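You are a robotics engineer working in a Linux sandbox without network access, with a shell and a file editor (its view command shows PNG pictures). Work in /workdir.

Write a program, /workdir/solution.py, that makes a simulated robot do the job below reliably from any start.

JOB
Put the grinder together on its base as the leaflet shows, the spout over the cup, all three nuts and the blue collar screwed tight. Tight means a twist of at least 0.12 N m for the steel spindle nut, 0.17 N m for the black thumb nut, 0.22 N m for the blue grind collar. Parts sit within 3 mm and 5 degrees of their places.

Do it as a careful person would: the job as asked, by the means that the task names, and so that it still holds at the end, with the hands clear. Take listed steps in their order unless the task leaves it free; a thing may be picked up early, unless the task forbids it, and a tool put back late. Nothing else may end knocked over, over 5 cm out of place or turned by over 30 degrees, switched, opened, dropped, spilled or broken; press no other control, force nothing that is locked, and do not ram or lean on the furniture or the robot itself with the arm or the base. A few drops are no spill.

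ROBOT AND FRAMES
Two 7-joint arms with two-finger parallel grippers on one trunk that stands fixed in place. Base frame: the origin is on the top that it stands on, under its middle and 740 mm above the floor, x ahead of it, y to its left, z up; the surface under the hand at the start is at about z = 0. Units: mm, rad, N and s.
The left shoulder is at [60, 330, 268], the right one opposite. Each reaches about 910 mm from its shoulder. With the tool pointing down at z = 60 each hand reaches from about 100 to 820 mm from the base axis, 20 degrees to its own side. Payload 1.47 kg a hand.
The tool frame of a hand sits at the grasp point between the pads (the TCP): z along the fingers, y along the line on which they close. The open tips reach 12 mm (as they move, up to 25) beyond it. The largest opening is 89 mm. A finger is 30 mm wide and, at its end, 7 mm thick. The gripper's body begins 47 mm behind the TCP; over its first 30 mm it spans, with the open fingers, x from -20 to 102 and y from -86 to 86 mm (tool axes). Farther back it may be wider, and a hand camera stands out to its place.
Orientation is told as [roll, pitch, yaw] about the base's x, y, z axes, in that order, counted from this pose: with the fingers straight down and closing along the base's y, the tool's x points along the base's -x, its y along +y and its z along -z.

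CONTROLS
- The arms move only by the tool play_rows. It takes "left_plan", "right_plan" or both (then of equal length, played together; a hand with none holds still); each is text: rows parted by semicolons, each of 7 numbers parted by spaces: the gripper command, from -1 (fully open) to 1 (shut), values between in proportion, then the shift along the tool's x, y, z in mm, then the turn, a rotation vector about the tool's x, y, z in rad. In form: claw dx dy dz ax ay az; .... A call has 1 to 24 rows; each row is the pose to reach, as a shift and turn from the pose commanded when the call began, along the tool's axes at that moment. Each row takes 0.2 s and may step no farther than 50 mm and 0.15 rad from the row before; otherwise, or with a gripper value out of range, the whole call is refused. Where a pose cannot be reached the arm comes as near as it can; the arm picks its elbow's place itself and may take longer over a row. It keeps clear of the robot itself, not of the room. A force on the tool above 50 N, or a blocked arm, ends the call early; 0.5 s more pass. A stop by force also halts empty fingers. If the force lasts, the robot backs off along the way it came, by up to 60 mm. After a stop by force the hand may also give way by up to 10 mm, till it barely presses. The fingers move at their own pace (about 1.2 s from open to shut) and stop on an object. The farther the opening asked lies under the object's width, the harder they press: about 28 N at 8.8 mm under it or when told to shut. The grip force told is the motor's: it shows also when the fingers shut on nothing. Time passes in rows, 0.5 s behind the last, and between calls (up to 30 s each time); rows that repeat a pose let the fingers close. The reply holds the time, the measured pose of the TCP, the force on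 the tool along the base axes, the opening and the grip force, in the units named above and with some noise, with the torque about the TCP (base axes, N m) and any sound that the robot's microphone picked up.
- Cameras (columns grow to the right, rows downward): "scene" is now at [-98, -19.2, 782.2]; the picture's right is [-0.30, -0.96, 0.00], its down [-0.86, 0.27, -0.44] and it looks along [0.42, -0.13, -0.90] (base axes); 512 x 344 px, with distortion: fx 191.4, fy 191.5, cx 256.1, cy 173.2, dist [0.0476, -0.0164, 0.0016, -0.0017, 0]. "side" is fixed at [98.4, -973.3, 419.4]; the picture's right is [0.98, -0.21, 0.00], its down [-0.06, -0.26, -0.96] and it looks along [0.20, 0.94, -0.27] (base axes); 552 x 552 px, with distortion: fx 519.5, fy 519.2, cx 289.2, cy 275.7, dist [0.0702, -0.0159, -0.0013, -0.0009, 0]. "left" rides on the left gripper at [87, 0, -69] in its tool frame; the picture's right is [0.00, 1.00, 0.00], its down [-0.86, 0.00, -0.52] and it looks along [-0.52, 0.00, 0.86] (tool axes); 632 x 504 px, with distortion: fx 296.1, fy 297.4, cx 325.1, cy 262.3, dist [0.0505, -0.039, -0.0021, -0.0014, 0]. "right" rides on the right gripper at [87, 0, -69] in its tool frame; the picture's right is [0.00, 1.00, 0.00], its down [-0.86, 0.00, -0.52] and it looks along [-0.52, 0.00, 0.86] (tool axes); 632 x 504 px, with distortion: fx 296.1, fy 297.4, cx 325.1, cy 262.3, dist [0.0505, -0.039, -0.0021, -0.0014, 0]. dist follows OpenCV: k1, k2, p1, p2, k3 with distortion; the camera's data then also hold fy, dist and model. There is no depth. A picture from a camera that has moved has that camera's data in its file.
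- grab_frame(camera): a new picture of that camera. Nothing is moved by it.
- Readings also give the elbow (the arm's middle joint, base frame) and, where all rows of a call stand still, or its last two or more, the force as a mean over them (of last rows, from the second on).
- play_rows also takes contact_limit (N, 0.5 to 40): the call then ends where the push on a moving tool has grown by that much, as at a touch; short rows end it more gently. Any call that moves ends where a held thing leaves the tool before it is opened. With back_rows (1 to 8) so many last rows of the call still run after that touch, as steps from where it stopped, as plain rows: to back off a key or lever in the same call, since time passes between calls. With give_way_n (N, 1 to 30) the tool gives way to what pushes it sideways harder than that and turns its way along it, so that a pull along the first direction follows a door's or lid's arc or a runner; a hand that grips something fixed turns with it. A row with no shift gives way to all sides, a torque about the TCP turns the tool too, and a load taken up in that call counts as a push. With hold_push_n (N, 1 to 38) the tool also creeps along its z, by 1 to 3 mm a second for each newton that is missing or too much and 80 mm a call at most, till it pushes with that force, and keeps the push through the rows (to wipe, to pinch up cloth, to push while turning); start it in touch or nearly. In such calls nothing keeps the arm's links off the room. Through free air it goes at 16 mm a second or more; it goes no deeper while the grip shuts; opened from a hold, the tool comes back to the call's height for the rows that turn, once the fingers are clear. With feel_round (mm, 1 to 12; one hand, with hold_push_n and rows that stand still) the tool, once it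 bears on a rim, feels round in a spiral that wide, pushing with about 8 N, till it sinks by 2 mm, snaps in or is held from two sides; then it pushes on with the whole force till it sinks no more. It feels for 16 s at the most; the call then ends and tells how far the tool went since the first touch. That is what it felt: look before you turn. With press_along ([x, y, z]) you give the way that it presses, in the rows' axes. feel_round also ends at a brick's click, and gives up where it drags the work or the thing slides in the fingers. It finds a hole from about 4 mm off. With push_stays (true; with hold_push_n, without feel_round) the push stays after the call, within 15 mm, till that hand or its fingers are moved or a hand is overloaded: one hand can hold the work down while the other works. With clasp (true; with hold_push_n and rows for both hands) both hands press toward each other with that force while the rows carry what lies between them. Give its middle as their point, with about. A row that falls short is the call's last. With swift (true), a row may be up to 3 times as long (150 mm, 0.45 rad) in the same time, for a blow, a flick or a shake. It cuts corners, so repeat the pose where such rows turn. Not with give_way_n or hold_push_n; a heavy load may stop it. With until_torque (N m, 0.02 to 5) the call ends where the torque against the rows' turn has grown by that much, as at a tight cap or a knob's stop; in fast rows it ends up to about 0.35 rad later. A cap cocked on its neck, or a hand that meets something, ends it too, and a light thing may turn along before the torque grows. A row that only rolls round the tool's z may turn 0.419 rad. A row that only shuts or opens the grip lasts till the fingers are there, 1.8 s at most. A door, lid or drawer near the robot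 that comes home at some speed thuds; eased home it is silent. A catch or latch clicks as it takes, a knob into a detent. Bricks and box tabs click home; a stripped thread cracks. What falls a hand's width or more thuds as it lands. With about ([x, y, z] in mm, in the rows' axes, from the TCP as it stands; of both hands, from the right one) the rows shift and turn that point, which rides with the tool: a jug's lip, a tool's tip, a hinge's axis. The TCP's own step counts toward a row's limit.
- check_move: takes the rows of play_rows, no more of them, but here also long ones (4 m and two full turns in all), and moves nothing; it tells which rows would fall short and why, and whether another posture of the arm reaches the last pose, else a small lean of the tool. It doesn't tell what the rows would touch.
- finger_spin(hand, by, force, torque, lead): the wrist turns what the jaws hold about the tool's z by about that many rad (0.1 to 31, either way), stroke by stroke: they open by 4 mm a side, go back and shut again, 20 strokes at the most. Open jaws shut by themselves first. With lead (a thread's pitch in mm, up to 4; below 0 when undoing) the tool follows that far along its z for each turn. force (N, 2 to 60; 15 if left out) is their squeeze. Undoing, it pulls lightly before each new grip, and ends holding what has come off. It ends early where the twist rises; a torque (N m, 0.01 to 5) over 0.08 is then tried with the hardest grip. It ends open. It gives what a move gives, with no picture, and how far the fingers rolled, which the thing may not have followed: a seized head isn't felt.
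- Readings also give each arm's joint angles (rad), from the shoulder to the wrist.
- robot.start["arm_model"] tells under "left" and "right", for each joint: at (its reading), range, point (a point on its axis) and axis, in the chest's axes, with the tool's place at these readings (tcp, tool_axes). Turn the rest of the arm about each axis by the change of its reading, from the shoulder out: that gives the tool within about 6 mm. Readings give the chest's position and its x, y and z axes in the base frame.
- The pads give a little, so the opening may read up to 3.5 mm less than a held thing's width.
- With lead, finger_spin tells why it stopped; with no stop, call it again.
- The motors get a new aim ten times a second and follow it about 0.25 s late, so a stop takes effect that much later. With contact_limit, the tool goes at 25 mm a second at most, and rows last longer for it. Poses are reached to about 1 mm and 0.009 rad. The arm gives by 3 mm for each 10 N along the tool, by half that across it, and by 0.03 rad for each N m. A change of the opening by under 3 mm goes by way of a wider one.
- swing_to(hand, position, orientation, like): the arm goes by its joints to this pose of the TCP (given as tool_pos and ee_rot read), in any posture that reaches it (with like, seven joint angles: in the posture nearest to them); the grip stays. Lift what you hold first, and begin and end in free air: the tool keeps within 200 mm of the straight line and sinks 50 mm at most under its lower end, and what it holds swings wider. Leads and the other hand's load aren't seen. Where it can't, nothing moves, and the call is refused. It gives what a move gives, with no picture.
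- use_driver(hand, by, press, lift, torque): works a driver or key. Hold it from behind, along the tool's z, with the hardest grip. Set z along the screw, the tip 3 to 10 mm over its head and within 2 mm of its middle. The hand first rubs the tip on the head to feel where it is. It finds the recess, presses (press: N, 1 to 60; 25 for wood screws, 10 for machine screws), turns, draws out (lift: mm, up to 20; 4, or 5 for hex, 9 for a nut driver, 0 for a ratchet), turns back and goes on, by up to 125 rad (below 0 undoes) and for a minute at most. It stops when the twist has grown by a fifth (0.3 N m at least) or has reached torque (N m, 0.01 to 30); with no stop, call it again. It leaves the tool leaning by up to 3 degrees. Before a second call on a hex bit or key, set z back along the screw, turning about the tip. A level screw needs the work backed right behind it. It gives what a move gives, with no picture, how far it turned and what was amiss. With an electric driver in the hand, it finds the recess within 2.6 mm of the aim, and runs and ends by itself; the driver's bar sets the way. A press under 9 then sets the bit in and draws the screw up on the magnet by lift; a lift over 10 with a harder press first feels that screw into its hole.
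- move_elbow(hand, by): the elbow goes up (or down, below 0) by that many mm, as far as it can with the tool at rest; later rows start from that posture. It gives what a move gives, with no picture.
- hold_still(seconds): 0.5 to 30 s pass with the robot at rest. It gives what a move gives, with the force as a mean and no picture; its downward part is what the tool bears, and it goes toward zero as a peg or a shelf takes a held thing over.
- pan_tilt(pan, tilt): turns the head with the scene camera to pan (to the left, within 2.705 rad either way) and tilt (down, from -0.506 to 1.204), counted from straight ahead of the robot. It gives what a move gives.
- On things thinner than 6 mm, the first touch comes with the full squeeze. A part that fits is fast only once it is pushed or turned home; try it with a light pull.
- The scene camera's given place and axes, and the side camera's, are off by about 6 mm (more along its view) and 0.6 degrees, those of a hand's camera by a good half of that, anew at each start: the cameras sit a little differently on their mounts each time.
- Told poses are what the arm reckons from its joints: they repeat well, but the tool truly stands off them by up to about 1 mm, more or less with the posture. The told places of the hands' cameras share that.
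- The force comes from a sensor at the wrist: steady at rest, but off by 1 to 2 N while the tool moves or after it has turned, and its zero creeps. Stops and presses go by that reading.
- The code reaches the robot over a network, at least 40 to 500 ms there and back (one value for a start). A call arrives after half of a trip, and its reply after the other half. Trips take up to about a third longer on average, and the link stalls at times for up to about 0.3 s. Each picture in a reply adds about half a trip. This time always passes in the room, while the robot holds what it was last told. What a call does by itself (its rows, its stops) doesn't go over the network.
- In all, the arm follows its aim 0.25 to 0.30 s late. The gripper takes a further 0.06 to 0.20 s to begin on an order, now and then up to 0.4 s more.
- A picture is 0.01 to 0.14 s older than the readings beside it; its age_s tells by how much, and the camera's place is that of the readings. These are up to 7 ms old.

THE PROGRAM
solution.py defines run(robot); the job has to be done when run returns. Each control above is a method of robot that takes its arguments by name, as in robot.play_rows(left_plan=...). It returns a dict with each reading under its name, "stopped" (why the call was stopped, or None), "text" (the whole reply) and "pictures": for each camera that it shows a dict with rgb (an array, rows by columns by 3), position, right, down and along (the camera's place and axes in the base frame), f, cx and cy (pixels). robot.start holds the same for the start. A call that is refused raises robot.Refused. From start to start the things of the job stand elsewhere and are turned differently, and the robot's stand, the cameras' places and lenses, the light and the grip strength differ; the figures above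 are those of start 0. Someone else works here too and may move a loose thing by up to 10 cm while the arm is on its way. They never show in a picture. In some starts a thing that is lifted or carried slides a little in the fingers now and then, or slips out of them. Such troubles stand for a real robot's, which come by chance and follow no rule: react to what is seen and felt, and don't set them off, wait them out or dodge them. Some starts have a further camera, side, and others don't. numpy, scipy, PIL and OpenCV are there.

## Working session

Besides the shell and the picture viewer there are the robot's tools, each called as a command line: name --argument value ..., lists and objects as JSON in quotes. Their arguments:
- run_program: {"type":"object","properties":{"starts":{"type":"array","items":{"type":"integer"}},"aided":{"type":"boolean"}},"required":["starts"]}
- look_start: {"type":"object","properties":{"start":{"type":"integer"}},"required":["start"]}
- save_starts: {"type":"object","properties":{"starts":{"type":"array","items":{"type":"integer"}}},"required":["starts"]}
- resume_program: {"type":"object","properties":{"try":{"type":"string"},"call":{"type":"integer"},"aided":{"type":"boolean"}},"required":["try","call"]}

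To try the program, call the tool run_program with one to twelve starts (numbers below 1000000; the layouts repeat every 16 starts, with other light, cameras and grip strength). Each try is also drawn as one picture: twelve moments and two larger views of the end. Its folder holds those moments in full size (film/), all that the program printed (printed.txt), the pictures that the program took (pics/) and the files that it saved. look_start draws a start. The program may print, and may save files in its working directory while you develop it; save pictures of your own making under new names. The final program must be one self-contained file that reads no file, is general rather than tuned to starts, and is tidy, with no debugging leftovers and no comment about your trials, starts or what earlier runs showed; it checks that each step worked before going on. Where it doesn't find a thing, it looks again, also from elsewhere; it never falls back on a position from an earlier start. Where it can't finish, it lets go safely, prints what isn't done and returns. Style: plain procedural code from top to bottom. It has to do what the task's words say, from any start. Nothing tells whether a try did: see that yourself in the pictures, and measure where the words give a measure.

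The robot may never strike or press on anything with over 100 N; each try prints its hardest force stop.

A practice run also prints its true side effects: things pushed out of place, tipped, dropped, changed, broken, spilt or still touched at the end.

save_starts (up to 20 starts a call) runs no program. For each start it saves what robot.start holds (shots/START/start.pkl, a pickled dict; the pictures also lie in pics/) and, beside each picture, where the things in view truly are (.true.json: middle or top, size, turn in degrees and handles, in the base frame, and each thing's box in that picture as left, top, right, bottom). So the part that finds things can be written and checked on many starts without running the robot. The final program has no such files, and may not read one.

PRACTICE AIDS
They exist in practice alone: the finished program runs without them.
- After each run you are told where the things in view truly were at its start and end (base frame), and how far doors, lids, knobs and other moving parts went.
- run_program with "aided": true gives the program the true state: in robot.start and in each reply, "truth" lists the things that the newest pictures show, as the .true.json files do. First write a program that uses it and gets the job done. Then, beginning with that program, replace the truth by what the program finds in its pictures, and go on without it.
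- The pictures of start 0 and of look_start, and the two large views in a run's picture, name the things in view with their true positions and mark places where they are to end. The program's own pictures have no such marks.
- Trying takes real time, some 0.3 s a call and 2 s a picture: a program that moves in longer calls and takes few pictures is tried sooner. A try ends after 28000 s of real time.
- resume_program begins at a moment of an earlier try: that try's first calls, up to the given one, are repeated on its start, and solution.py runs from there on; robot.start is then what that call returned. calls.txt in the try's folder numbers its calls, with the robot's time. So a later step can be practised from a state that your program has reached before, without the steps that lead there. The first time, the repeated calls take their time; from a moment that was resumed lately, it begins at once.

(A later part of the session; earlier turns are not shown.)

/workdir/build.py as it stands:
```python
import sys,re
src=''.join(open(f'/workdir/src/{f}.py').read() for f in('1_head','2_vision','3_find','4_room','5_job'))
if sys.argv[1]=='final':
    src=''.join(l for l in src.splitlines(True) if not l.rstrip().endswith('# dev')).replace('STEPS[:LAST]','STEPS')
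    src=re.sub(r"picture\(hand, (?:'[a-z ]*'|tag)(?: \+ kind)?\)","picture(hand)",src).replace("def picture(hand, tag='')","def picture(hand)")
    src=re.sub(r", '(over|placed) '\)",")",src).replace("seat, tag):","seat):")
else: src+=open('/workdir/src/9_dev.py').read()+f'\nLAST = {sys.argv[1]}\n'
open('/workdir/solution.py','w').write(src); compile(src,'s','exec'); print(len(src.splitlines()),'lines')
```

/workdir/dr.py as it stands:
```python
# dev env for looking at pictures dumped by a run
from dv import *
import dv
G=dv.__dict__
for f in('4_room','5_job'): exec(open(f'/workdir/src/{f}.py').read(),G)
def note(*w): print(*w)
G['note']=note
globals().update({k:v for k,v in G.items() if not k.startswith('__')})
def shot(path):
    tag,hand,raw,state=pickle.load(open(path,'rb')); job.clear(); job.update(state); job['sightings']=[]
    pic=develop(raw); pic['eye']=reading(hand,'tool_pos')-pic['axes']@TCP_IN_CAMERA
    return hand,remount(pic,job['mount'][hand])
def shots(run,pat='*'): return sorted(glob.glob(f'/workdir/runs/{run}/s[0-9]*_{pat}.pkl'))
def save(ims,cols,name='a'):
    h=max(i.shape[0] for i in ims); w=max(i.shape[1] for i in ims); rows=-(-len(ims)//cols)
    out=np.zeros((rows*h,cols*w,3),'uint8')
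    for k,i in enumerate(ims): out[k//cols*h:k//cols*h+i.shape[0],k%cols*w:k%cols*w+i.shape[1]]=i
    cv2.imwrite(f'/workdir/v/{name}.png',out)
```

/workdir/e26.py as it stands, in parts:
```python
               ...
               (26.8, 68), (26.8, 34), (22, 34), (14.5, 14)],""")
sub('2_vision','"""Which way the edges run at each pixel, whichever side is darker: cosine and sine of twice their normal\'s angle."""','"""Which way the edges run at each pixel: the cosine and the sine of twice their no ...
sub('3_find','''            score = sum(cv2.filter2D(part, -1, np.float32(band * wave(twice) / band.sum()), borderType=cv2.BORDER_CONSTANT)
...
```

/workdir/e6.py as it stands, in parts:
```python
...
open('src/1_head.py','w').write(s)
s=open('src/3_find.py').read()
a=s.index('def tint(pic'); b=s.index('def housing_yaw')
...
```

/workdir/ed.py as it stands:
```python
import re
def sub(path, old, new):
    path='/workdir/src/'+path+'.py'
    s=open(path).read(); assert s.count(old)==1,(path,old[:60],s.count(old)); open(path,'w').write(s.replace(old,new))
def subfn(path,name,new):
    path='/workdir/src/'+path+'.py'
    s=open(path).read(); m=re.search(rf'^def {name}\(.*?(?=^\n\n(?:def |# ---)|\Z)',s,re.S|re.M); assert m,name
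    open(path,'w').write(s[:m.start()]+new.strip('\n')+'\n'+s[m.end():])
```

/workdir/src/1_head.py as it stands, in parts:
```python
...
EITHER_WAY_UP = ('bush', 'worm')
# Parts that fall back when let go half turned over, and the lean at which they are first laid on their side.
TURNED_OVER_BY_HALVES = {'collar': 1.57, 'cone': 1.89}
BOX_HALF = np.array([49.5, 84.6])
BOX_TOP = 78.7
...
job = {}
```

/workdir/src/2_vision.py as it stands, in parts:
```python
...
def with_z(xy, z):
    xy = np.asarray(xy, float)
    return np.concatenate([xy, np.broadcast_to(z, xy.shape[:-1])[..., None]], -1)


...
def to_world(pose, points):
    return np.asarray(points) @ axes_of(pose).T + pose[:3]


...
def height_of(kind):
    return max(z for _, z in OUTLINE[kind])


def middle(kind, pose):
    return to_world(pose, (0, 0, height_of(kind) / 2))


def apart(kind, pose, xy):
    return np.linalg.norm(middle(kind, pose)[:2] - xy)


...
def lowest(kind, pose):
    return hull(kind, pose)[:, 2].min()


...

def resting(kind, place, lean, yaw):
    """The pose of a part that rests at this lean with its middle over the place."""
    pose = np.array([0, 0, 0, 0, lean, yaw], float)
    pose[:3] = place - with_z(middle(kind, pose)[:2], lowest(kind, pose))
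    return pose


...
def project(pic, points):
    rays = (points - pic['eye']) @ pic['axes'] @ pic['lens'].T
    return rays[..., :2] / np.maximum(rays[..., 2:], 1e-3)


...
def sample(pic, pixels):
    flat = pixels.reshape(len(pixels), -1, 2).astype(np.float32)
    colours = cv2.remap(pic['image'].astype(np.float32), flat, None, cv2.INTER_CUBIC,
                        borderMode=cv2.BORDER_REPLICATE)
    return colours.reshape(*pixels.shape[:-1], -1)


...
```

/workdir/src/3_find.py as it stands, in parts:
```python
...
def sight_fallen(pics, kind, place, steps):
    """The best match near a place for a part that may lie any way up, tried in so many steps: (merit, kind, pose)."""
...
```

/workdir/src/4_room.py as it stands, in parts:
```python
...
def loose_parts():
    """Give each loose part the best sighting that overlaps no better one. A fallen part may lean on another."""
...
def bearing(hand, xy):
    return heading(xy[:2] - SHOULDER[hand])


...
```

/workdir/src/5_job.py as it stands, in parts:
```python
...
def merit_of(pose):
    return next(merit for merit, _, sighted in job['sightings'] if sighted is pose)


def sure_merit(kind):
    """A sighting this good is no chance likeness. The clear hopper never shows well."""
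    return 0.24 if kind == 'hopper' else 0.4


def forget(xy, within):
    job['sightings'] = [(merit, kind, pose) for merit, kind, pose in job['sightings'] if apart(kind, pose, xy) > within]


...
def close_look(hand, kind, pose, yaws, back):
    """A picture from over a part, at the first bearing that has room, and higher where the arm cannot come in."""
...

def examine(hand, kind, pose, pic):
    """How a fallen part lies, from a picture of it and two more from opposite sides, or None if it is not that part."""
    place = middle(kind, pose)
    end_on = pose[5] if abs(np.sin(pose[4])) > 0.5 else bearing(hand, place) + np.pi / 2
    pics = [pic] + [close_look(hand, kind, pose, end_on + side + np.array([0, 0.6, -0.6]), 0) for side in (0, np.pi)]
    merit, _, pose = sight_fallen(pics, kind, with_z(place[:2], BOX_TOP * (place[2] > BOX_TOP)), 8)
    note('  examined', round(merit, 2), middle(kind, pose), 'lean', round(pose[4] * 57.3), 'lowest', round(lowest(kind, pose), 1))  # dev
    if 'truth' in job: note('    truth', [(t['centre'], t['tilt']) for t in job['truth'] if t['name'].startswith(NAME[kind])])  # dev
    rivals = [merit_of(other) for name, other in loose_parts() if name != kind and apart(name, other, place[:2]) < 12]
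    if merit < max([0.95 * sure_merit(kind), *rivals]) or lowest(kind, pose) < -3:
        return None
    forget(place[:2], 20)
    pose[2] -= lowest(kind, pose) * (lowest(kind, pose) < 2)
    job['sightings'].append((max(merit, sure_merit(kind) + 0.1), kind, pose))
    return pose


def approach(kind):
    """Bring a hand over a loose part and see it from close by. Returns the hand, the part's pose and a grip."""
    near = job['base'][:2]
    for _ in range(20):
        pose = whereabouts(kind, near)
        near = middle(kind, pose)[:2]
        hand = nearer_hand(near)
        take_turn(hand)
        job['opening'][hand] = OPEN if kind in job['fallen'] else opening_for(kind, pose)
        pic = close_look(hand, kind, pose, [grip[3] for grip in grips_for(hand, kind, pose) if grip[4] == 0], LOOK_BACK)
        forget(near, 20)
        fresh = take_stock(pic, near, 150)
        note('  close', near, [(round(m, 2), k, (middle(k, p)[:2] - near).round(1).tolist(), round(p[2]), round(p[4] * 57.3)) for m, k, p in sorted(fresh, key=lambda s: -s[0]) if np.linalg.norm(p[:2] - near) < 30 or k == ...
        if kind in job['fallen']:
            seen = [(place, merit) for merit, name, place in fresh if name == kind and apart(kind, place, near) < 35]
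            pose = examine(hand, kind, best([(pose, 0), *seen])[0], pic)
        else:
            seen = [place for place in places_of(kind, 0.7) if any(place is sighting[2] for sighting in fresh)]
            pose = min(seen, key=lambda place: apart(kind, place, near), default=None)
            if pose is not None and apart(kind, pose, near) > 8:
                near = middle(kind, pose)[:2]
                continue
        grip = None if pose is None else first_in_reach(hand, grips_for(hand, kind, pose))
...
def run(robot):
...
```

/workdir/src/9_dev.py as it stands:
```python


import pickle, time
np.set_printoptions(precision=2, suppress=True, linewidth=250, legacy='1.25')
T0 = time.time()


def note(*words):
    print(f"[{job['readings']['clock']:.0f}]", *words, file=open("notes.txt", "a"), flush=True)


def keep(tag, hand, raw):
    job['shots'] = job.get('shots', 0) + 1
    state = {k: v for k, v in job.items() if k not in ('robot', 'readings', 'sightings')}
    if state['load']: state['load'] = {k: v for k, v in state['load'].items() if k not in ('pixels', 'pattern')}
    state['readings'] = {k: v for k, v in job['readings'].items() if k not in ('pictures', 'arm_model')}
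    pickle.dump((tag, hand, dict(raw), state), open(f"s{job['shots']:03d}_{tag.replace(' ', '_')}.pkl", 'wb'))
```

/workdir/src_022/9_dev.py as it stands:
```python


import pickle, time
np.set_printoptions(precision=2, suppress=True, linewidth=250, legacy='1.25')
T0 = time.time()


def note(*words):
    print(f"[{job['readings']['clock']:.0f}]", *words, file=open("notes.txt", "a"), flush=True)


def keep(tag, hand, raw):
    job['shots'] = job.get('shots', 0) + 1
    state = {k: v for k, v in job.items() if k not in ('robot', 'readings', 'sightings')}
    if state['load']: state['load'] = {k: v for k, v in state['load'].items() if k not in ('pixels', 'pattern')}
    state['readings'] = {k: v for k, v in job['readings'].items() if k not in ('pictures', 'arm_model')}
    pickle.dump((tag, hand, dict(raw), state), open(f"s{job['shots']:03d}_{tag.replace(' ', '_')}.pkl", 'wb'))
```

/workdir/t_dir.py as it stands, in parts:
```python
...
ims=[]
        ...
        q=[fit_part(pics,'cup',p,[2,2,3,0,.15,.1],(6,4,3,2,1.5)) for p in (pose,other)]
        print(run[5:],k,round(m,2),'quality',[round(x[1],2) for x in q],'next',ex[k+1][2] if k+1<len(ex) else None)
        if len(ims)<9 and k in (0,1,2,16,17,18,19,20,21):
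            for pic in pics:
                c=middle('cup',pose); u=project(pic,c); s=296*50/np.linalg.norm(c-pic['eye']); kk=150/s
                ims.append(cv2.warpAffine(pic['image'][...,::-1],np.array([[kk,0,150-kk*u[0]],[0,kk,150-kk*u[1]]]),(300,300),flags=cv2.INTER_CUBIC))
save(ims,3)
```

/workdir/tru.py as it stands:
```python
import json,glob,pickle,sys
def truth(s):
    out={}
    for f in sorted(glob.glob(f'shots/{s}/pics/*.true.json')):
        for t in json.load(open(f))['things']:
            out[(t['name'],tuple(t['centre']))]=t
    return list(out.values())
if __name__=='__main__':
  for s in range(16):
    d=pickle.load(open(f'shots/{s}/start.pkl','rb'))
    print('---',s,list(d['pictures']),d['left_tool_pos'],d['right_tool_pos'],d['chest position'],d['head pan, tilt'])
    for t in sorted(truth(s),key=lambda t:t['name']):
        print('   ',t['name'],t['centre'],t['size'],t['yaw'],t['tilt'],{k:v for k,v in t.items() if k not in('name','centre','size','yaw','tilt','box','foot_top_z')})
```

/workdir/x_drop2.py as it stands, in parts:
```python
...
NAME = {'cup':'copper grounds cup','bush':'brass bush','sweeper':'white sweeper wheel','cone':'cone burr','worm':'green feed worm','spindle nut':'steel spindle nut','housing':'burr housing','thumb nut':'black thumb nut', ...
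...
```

View /workdir/v/a.png

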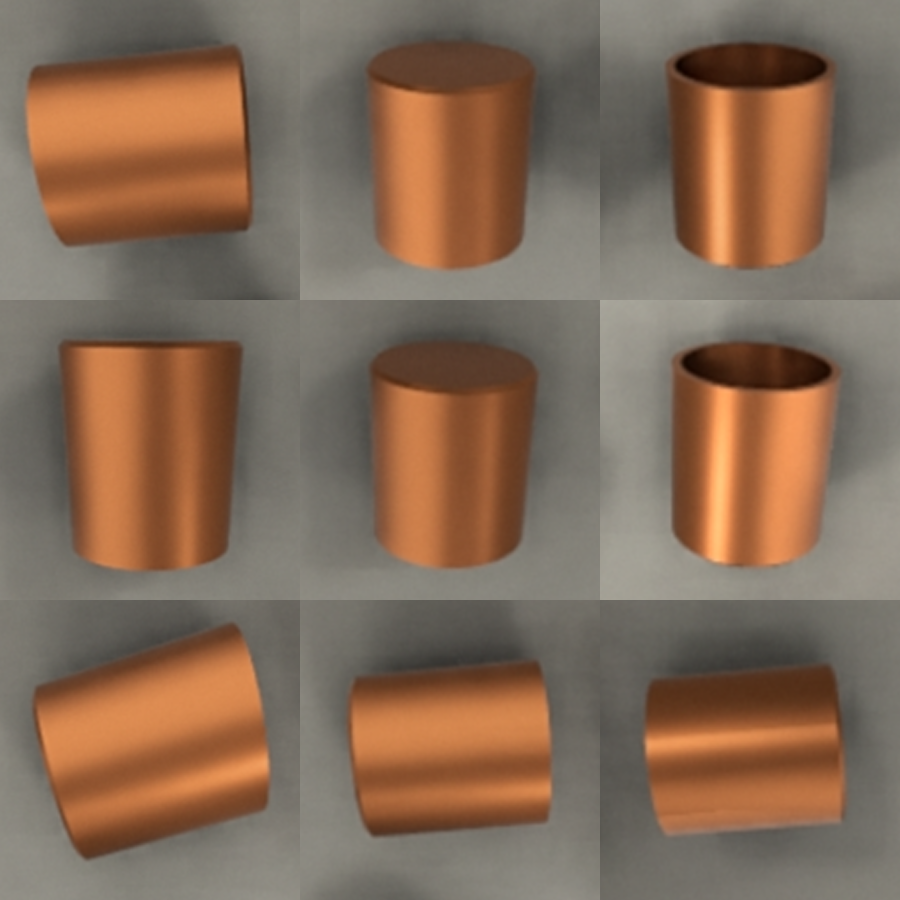

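```bash
cd /workdir && sed -n '/PART cup/,$p' runs/024_start0/notes.txt | grep -E "close \[|examined" | cut -c1-220 | head -14; for s in 1 5 10; do sed -n '/PART cup/,$p' runs/024_start$s/notes.txt | grep -E "close \[|examined" | cut -c1-220; done
```

```text
[963]   close [238.49 116.69] [(0.88, 'cup', [0.9, -0.8], 0, 0)]
[992]   close [391.27 198.  ] [(0.55, 'cup', [2.4, 16.8], 26, 89)]
[1004]   examined 0.58 [393.63 215.43  24.15] lean 88 lowest -3.0
[1043]   close [418.83 231.58] [(0.52, 'cup', [-3.7, 0.2], 26, 91), (0.26, 'hopper', [4.6, -12.9], 0, 0)]
[1054]   examined 0.58 [419.35 231.55  24.3 ] lean 89 lowest -2.3
[1085]   close [421.8  222.16] [(0.6, 'cup', [-2.9, 13.9], 0, 0), (0.56, 'cup', [-2.9, 13.9], 58, 180)]
[1097]   examined 0.72 [418.87 236.04  27.5 ] lean 180 lowest -1.5
[1132]   close [422.89 201.27] [(0.38, 'cup', [-7.1, -8.5], 26, 90), (0.31, 'cup', [-2.7, -25.1], 26, 91), (0.22, 'hopper', [3.6, 3.2], 0, 0)]
[1142]   examined 0.55 [427.04 187.69  25.8 ] lean 89 lowest -0.5
[1175]   close [417.85 267.67] [(0.53, 'cup', [2.2, -8.0], 0, 0), (0.49, 'cup', [2.1, -8.2], 58, 180), (0.14, 'hopper', [8.9, -9.3], 0, 0)]
[1187]   examined 0.67 [419.77 259.31  27.72] lean 180 lowest -1.3
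[1221]   close [425.09 232.6 ] [(0.37, 'cup', [-4.2, -6.7], 26, 91), (0.21, 'hopper', [0.9, 3.2], 0, 0)]
[1231]   examined 0.54 [428.77 219.67  25.64] lean 90 lowest -0.5
[1264]   close [417.8  268.47] [(0.54, 'cup', [1.9, -12.7], 0, 0), (0.49, 'cup', [1.9, -12.8], 58, 180)]
[254]   close [283.76  77.34] [(0.91, 'cup', [1.2, -0.5], 0, 0), (0.22, 'hopper', [3.7, -3.5], 0, 0)]
[306]   close [223.36 -21.33] [(0.63, 'cup', [0.2, -0.5], 26, 90)]
[318]   examined 0.58 [223.4  -21.78  24.14] lean 90 lowest -2.0
[368]   close [309.64  48.12] [(0.68, 'cup', [-18.9, 3.4], 58, 180), (0.63, 'cup', [-18.9, 3.4], 0, 0)]
[382]   examined 0.74 [290.63  51.62  27.77] lean 180 lowest -1.2
[429]   close [221.17  40.75] [(0.36, 'cup', [-2.8, -3.4], 59, 135), (0.27, 'cup', [9.4, -1.1], 0, 0), (0.25, 'cup', [-1.9, -4.0], 0, 0), (0.19, 'hopper', [-28.9, -2.9], 0, 0)]
[456]   examined 0.58 [221.24  39.88  25.08] lean 90 lowest -0.9
[489]   close [245.47 117.72] [(0.92, 'cup', [-2.4, -6.3], 0, 0), (0.86, 'cup', [-2.4, -6.3], 0, 0), (0.36, 'hopper', [-0.1, -8.4], 0, 0)]
[508]   examined 0.84 [243.12 111.42  29.24] lean 0 lowest 0.2
[228]   close [463.58  35.06] [(0.81, 'cup', [0.3, -0.7], 0, 0), (0.34, 'hopper', [3.0, -3.7], 0, 0)]
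[260]   close [339.19 135.58] [(0.59, 'cup', [2.4, -3.5], 26, 91), (0.28, 'cup', [2.7, -9.0], 0, 0), (0.19, 'hopper', [9.6, 6.8], 0, 0)]
[276]   examined 0.58 [341.58 132.15  25.04] lean 88 lowest -1.9
[310]   close [326.77 101.89] [(0.6, 'cup', [6.0, 16.8], 0, 0), (0.57, 'cup', [6.0, 16.9], 58, 180)]
[323]   examined 0.7 [332.68 118.82  27.69] lean 180 lowest -1.3
[357]   close [352.03  81.82] [(0.54, 'cup', [0.5, -13.6], 26, 93), (0.3, 'cup', [10.2, -7.6], 0, 0), (0.15, 'hopper', [5.0, 3.0], 0, 0)]
[374]   examined 0.58 [352.95  68.83  24.8 ] lean 89 lowest -1.5
[402]   close [326.4  72.2] [(0.84, 'cup', [3.4, 9.7], 0, 0), (0.81, 'cup', [3.4, 9.7], 0, 0), (0.19, 'hopper', [6.2, 6.0], 0, 0)]
[414]   examined 0.81 [329.63  81.92  28.7 ] lean 0 lowest -0.3
[134]   close [194.75 416.71] [(0.83, 'cup', [0.4, 0.2], 0, 0), (0.43, 'hopper', [-11.7, -7.8], 0, 0)]
[163]   close [314.67 414.15] [(0.56, 'cup', [3.5, -1.3], 26, 88), (0.15, 'hopper', [14.0, -12.3], 0, 0)]
[177]   examined 0.58 [317.22 413.52  25.55] lean 90 lowest -0.6
[206]   close [331.56 398.49] [(0.92, 'cup', [-0.7, -9.9], 0, 0), (0.87, 'cup', [-0.7, -9.9], 0, 0), (0.45, 'hopper', [2.0, -10.1], 0, 0), (0.23, 'housing', [18.1, -9.2], 0, 0)]
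[222]   examined 0.82 [330.85 388.7   28.78] lean 0 lowest -0.2
```

```bash
cd /workdir && cat > e27.py <<'EOF'
from ed import *
sub('1_head',"{'collar': 1.57, 'cone': 1.89}","{'collar': 1.99, 'cone': 1.89}")
sub('1_head',"and the lean at which they are first laid on their side.","and the lean at which they lie on their side.")
sub('2_vision','''def resting(kind''','''def on_its_side(pose):
    return abs(np.sin(pose[4])) > 0.5


def resting(kind''')
s=open('src/3_find.py').read().rstrip('\n')+'''


def dark_end_as_mouth(pics, pose):
    """The pose of a cup on its side, whose outline is alike both ways round: its mouth is the end that shows darker."""
    ends = to_world(pose, [(0, 0, 0), (0, 0, height_of('cup'))])
    foot, mouth = np.min([sample(pic, project(pic, ends)).sum(-1) for pic in pics], 0)
    return pose if mouth < foot else np.r_[ends[1], 0, np.pi - pose[4], pose[5] + np.pi]
'''
open('src/3_find.py','w').write(s)
subfn('5_job','examine','''
def examine(hand, kind, pose, pic):
    """How a fallen part lies, from a picture of it and two more of its ends, or None if it is not that part."""
    place = middle(kind, pose)
    for _ in range(2):
        yaw = pose[5] if on_its_side(pose) else bearing(hand, place) + np.pi / 2
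        pics = [pic] + [close_look(hand, kind, pose, yaw + end + np.array([0, 0.6, -0.6]), 0) for end in (0, np.pi)]
        merit, _, pose = sight_fallen(pics, kind, with_z(place[:2], BOX_TOP * (place[2] > BOX_TOP)), 8)
        note('  examined', round(merit, 2), middle(kind, pose), 'lean', round(pose[4] * 57.3), 'lowest', round(lowest(kind, pose), 1))  # dev
        if merit < 0.7 * sure_merit(kind) or not on_its_side(pose) or abs(np.sin(pose[5] - yaw)) < 0.5:
            break
    if 'truth' in job: note('    truth', [(t['centre'], t['tilt']) for t in job['truth'] if t['name'].startswith(NAME[kind])])  # dev
    rivals = [merit_of(other) for name, other in loose_parts() if name != kind and apart(name, other, place[:2]) < 12]
    if merit < max([0.95 * sure_merit(kind), *rivals]) or lowest(kind, pose) < -5:
        return None
    if kind == 'cup' and on_its_side(pose):
        pose = dark_end_as_mouth(pics, pose)
    forget(place[:2], 20)
    pose[2] -= lowest(kind, pose) * (lowest(kind, pose) < 2)
    job['sightings'].append((max(merit, sure_merit(kind) + 0.1), kind, pose))
    return pose
''')
sub('5_job',"name == kind and apart(kind, place, near) < 35]","name == kind and apart(kind, place, near) < 60]")
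EOF
python3 e27.py && python3 - <<'EOF'
s=open('/workdir/t_dir.py').read()
s=s.replace("print(run[5:],k,","print('flip',dark_end_as_mouth(pics,pose) is not pose,run[5:],k,")
open('/workdir/t_dir.py','w').write(s)
EOF
python3 t_dir.py
```

```text
flip True 024_start0 18 0.58 quality [np.float64(0.65), np.float64(0.65)] next 89
flip False 024_start0 19 0.58 quality [np.float64(0.7), np.float64(0.65)] next 180
flip False 024_start0 21 0.55 quality [np.float64(0.67), np.float64(0.68)] next 180
flip False 024_start0 23 0.54 quality [np.float64(0.66), np.float64(0.67)] next 180
flip False 024_start0 25 0.53 quality [np.float64(0.62), np.float64(0.62)] next 180
flip False 024_start0 27 0.55 quality [np.float64(0.66), np.float64(0.65)] next None
flip True 024_start1 2 0.58 quality [np.float64(0.65), np.float64(0.68)] next 180
flip True 024_start1 4 0.58 quality [np.float64(0.61), np.float64(0.62)] next 0
flip False 024_start10 0 0.58 quality [np.float64(0.67), np.float64(0.62)] next 0
flip True 024_start5 2 0.57 quality [np.float64(0.61), np.float64(0.69)] next 180
flip True 024_start5 4 0.57 quality [np.float64(0.65), np.float64(0.68)] next 0
```

```bash
cd /workdir && python3 - <<'EOF'
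s=open('/workdir/t_dir.py').read()
s=s.replace("if len(ims)<9 and k in (0,1,2,16,17,18,19,20,21):\n            for pic in pics:","pose=dark_end_as_mouth(pics,pose)\n        if 1:\n            for pic in pics[1:]:")
s=s.replace("kk=150/s","kk=90/s").replace("150-kk","90-kk").replace("(300,300),flags=cv2.INTER_CUBIC))","(180,180),flags=cv2.INTER_CUBIC)); cv2.circle(ims[-1],tuple(np.int32((project(pic,to_world(pose,(0,0,58)))-u)*kk+90)),4,(0,255,0),-1)").replace("save(ims,3)","save(ims,6)")
open('/workdir/t_dir.py','w').write(s)
EOF
python3 t_dir.py >/dev/null && echo ok
```

```text
ok
```

View /workdir/v/a.png

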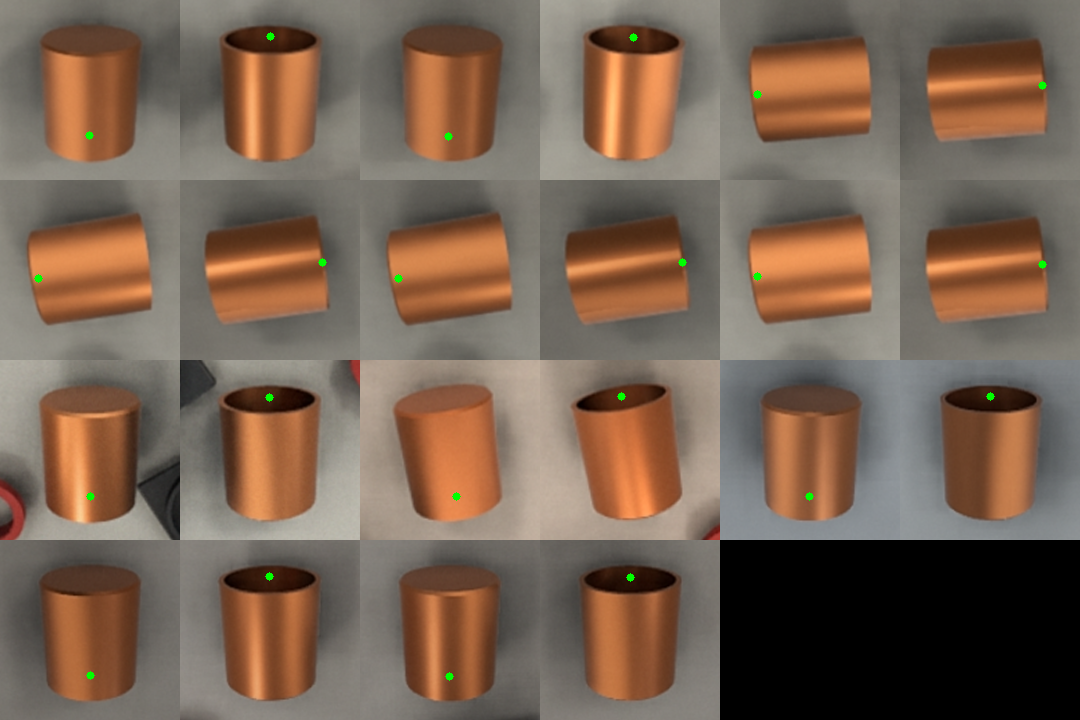

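```bash
cd /workdir && python3 build.py 15 && python3 mock.py 0 4 2>&1 | tail -3; rm -f replies.txt notes.txt; cp solution.py sol_025.py; rm -rf src_025; cp -r src src_025; du -sh runs; df -h /workdir | tail -1
```

```text
1682 lines
the grinder is put together
4 clock 452 pics 116 cpu 11.1 base [(0.59, array([ 7., -9., -1.]))] stock [15]
     [('bush', 146, -0.2, -0.3, 19), ('cone', 135, 0.2, -0.3, 19), ('thumb nut', 185, 0.0, -0.15, 35)]
11G	runs
/dev/vda        252G   13G   69G  16% /
```

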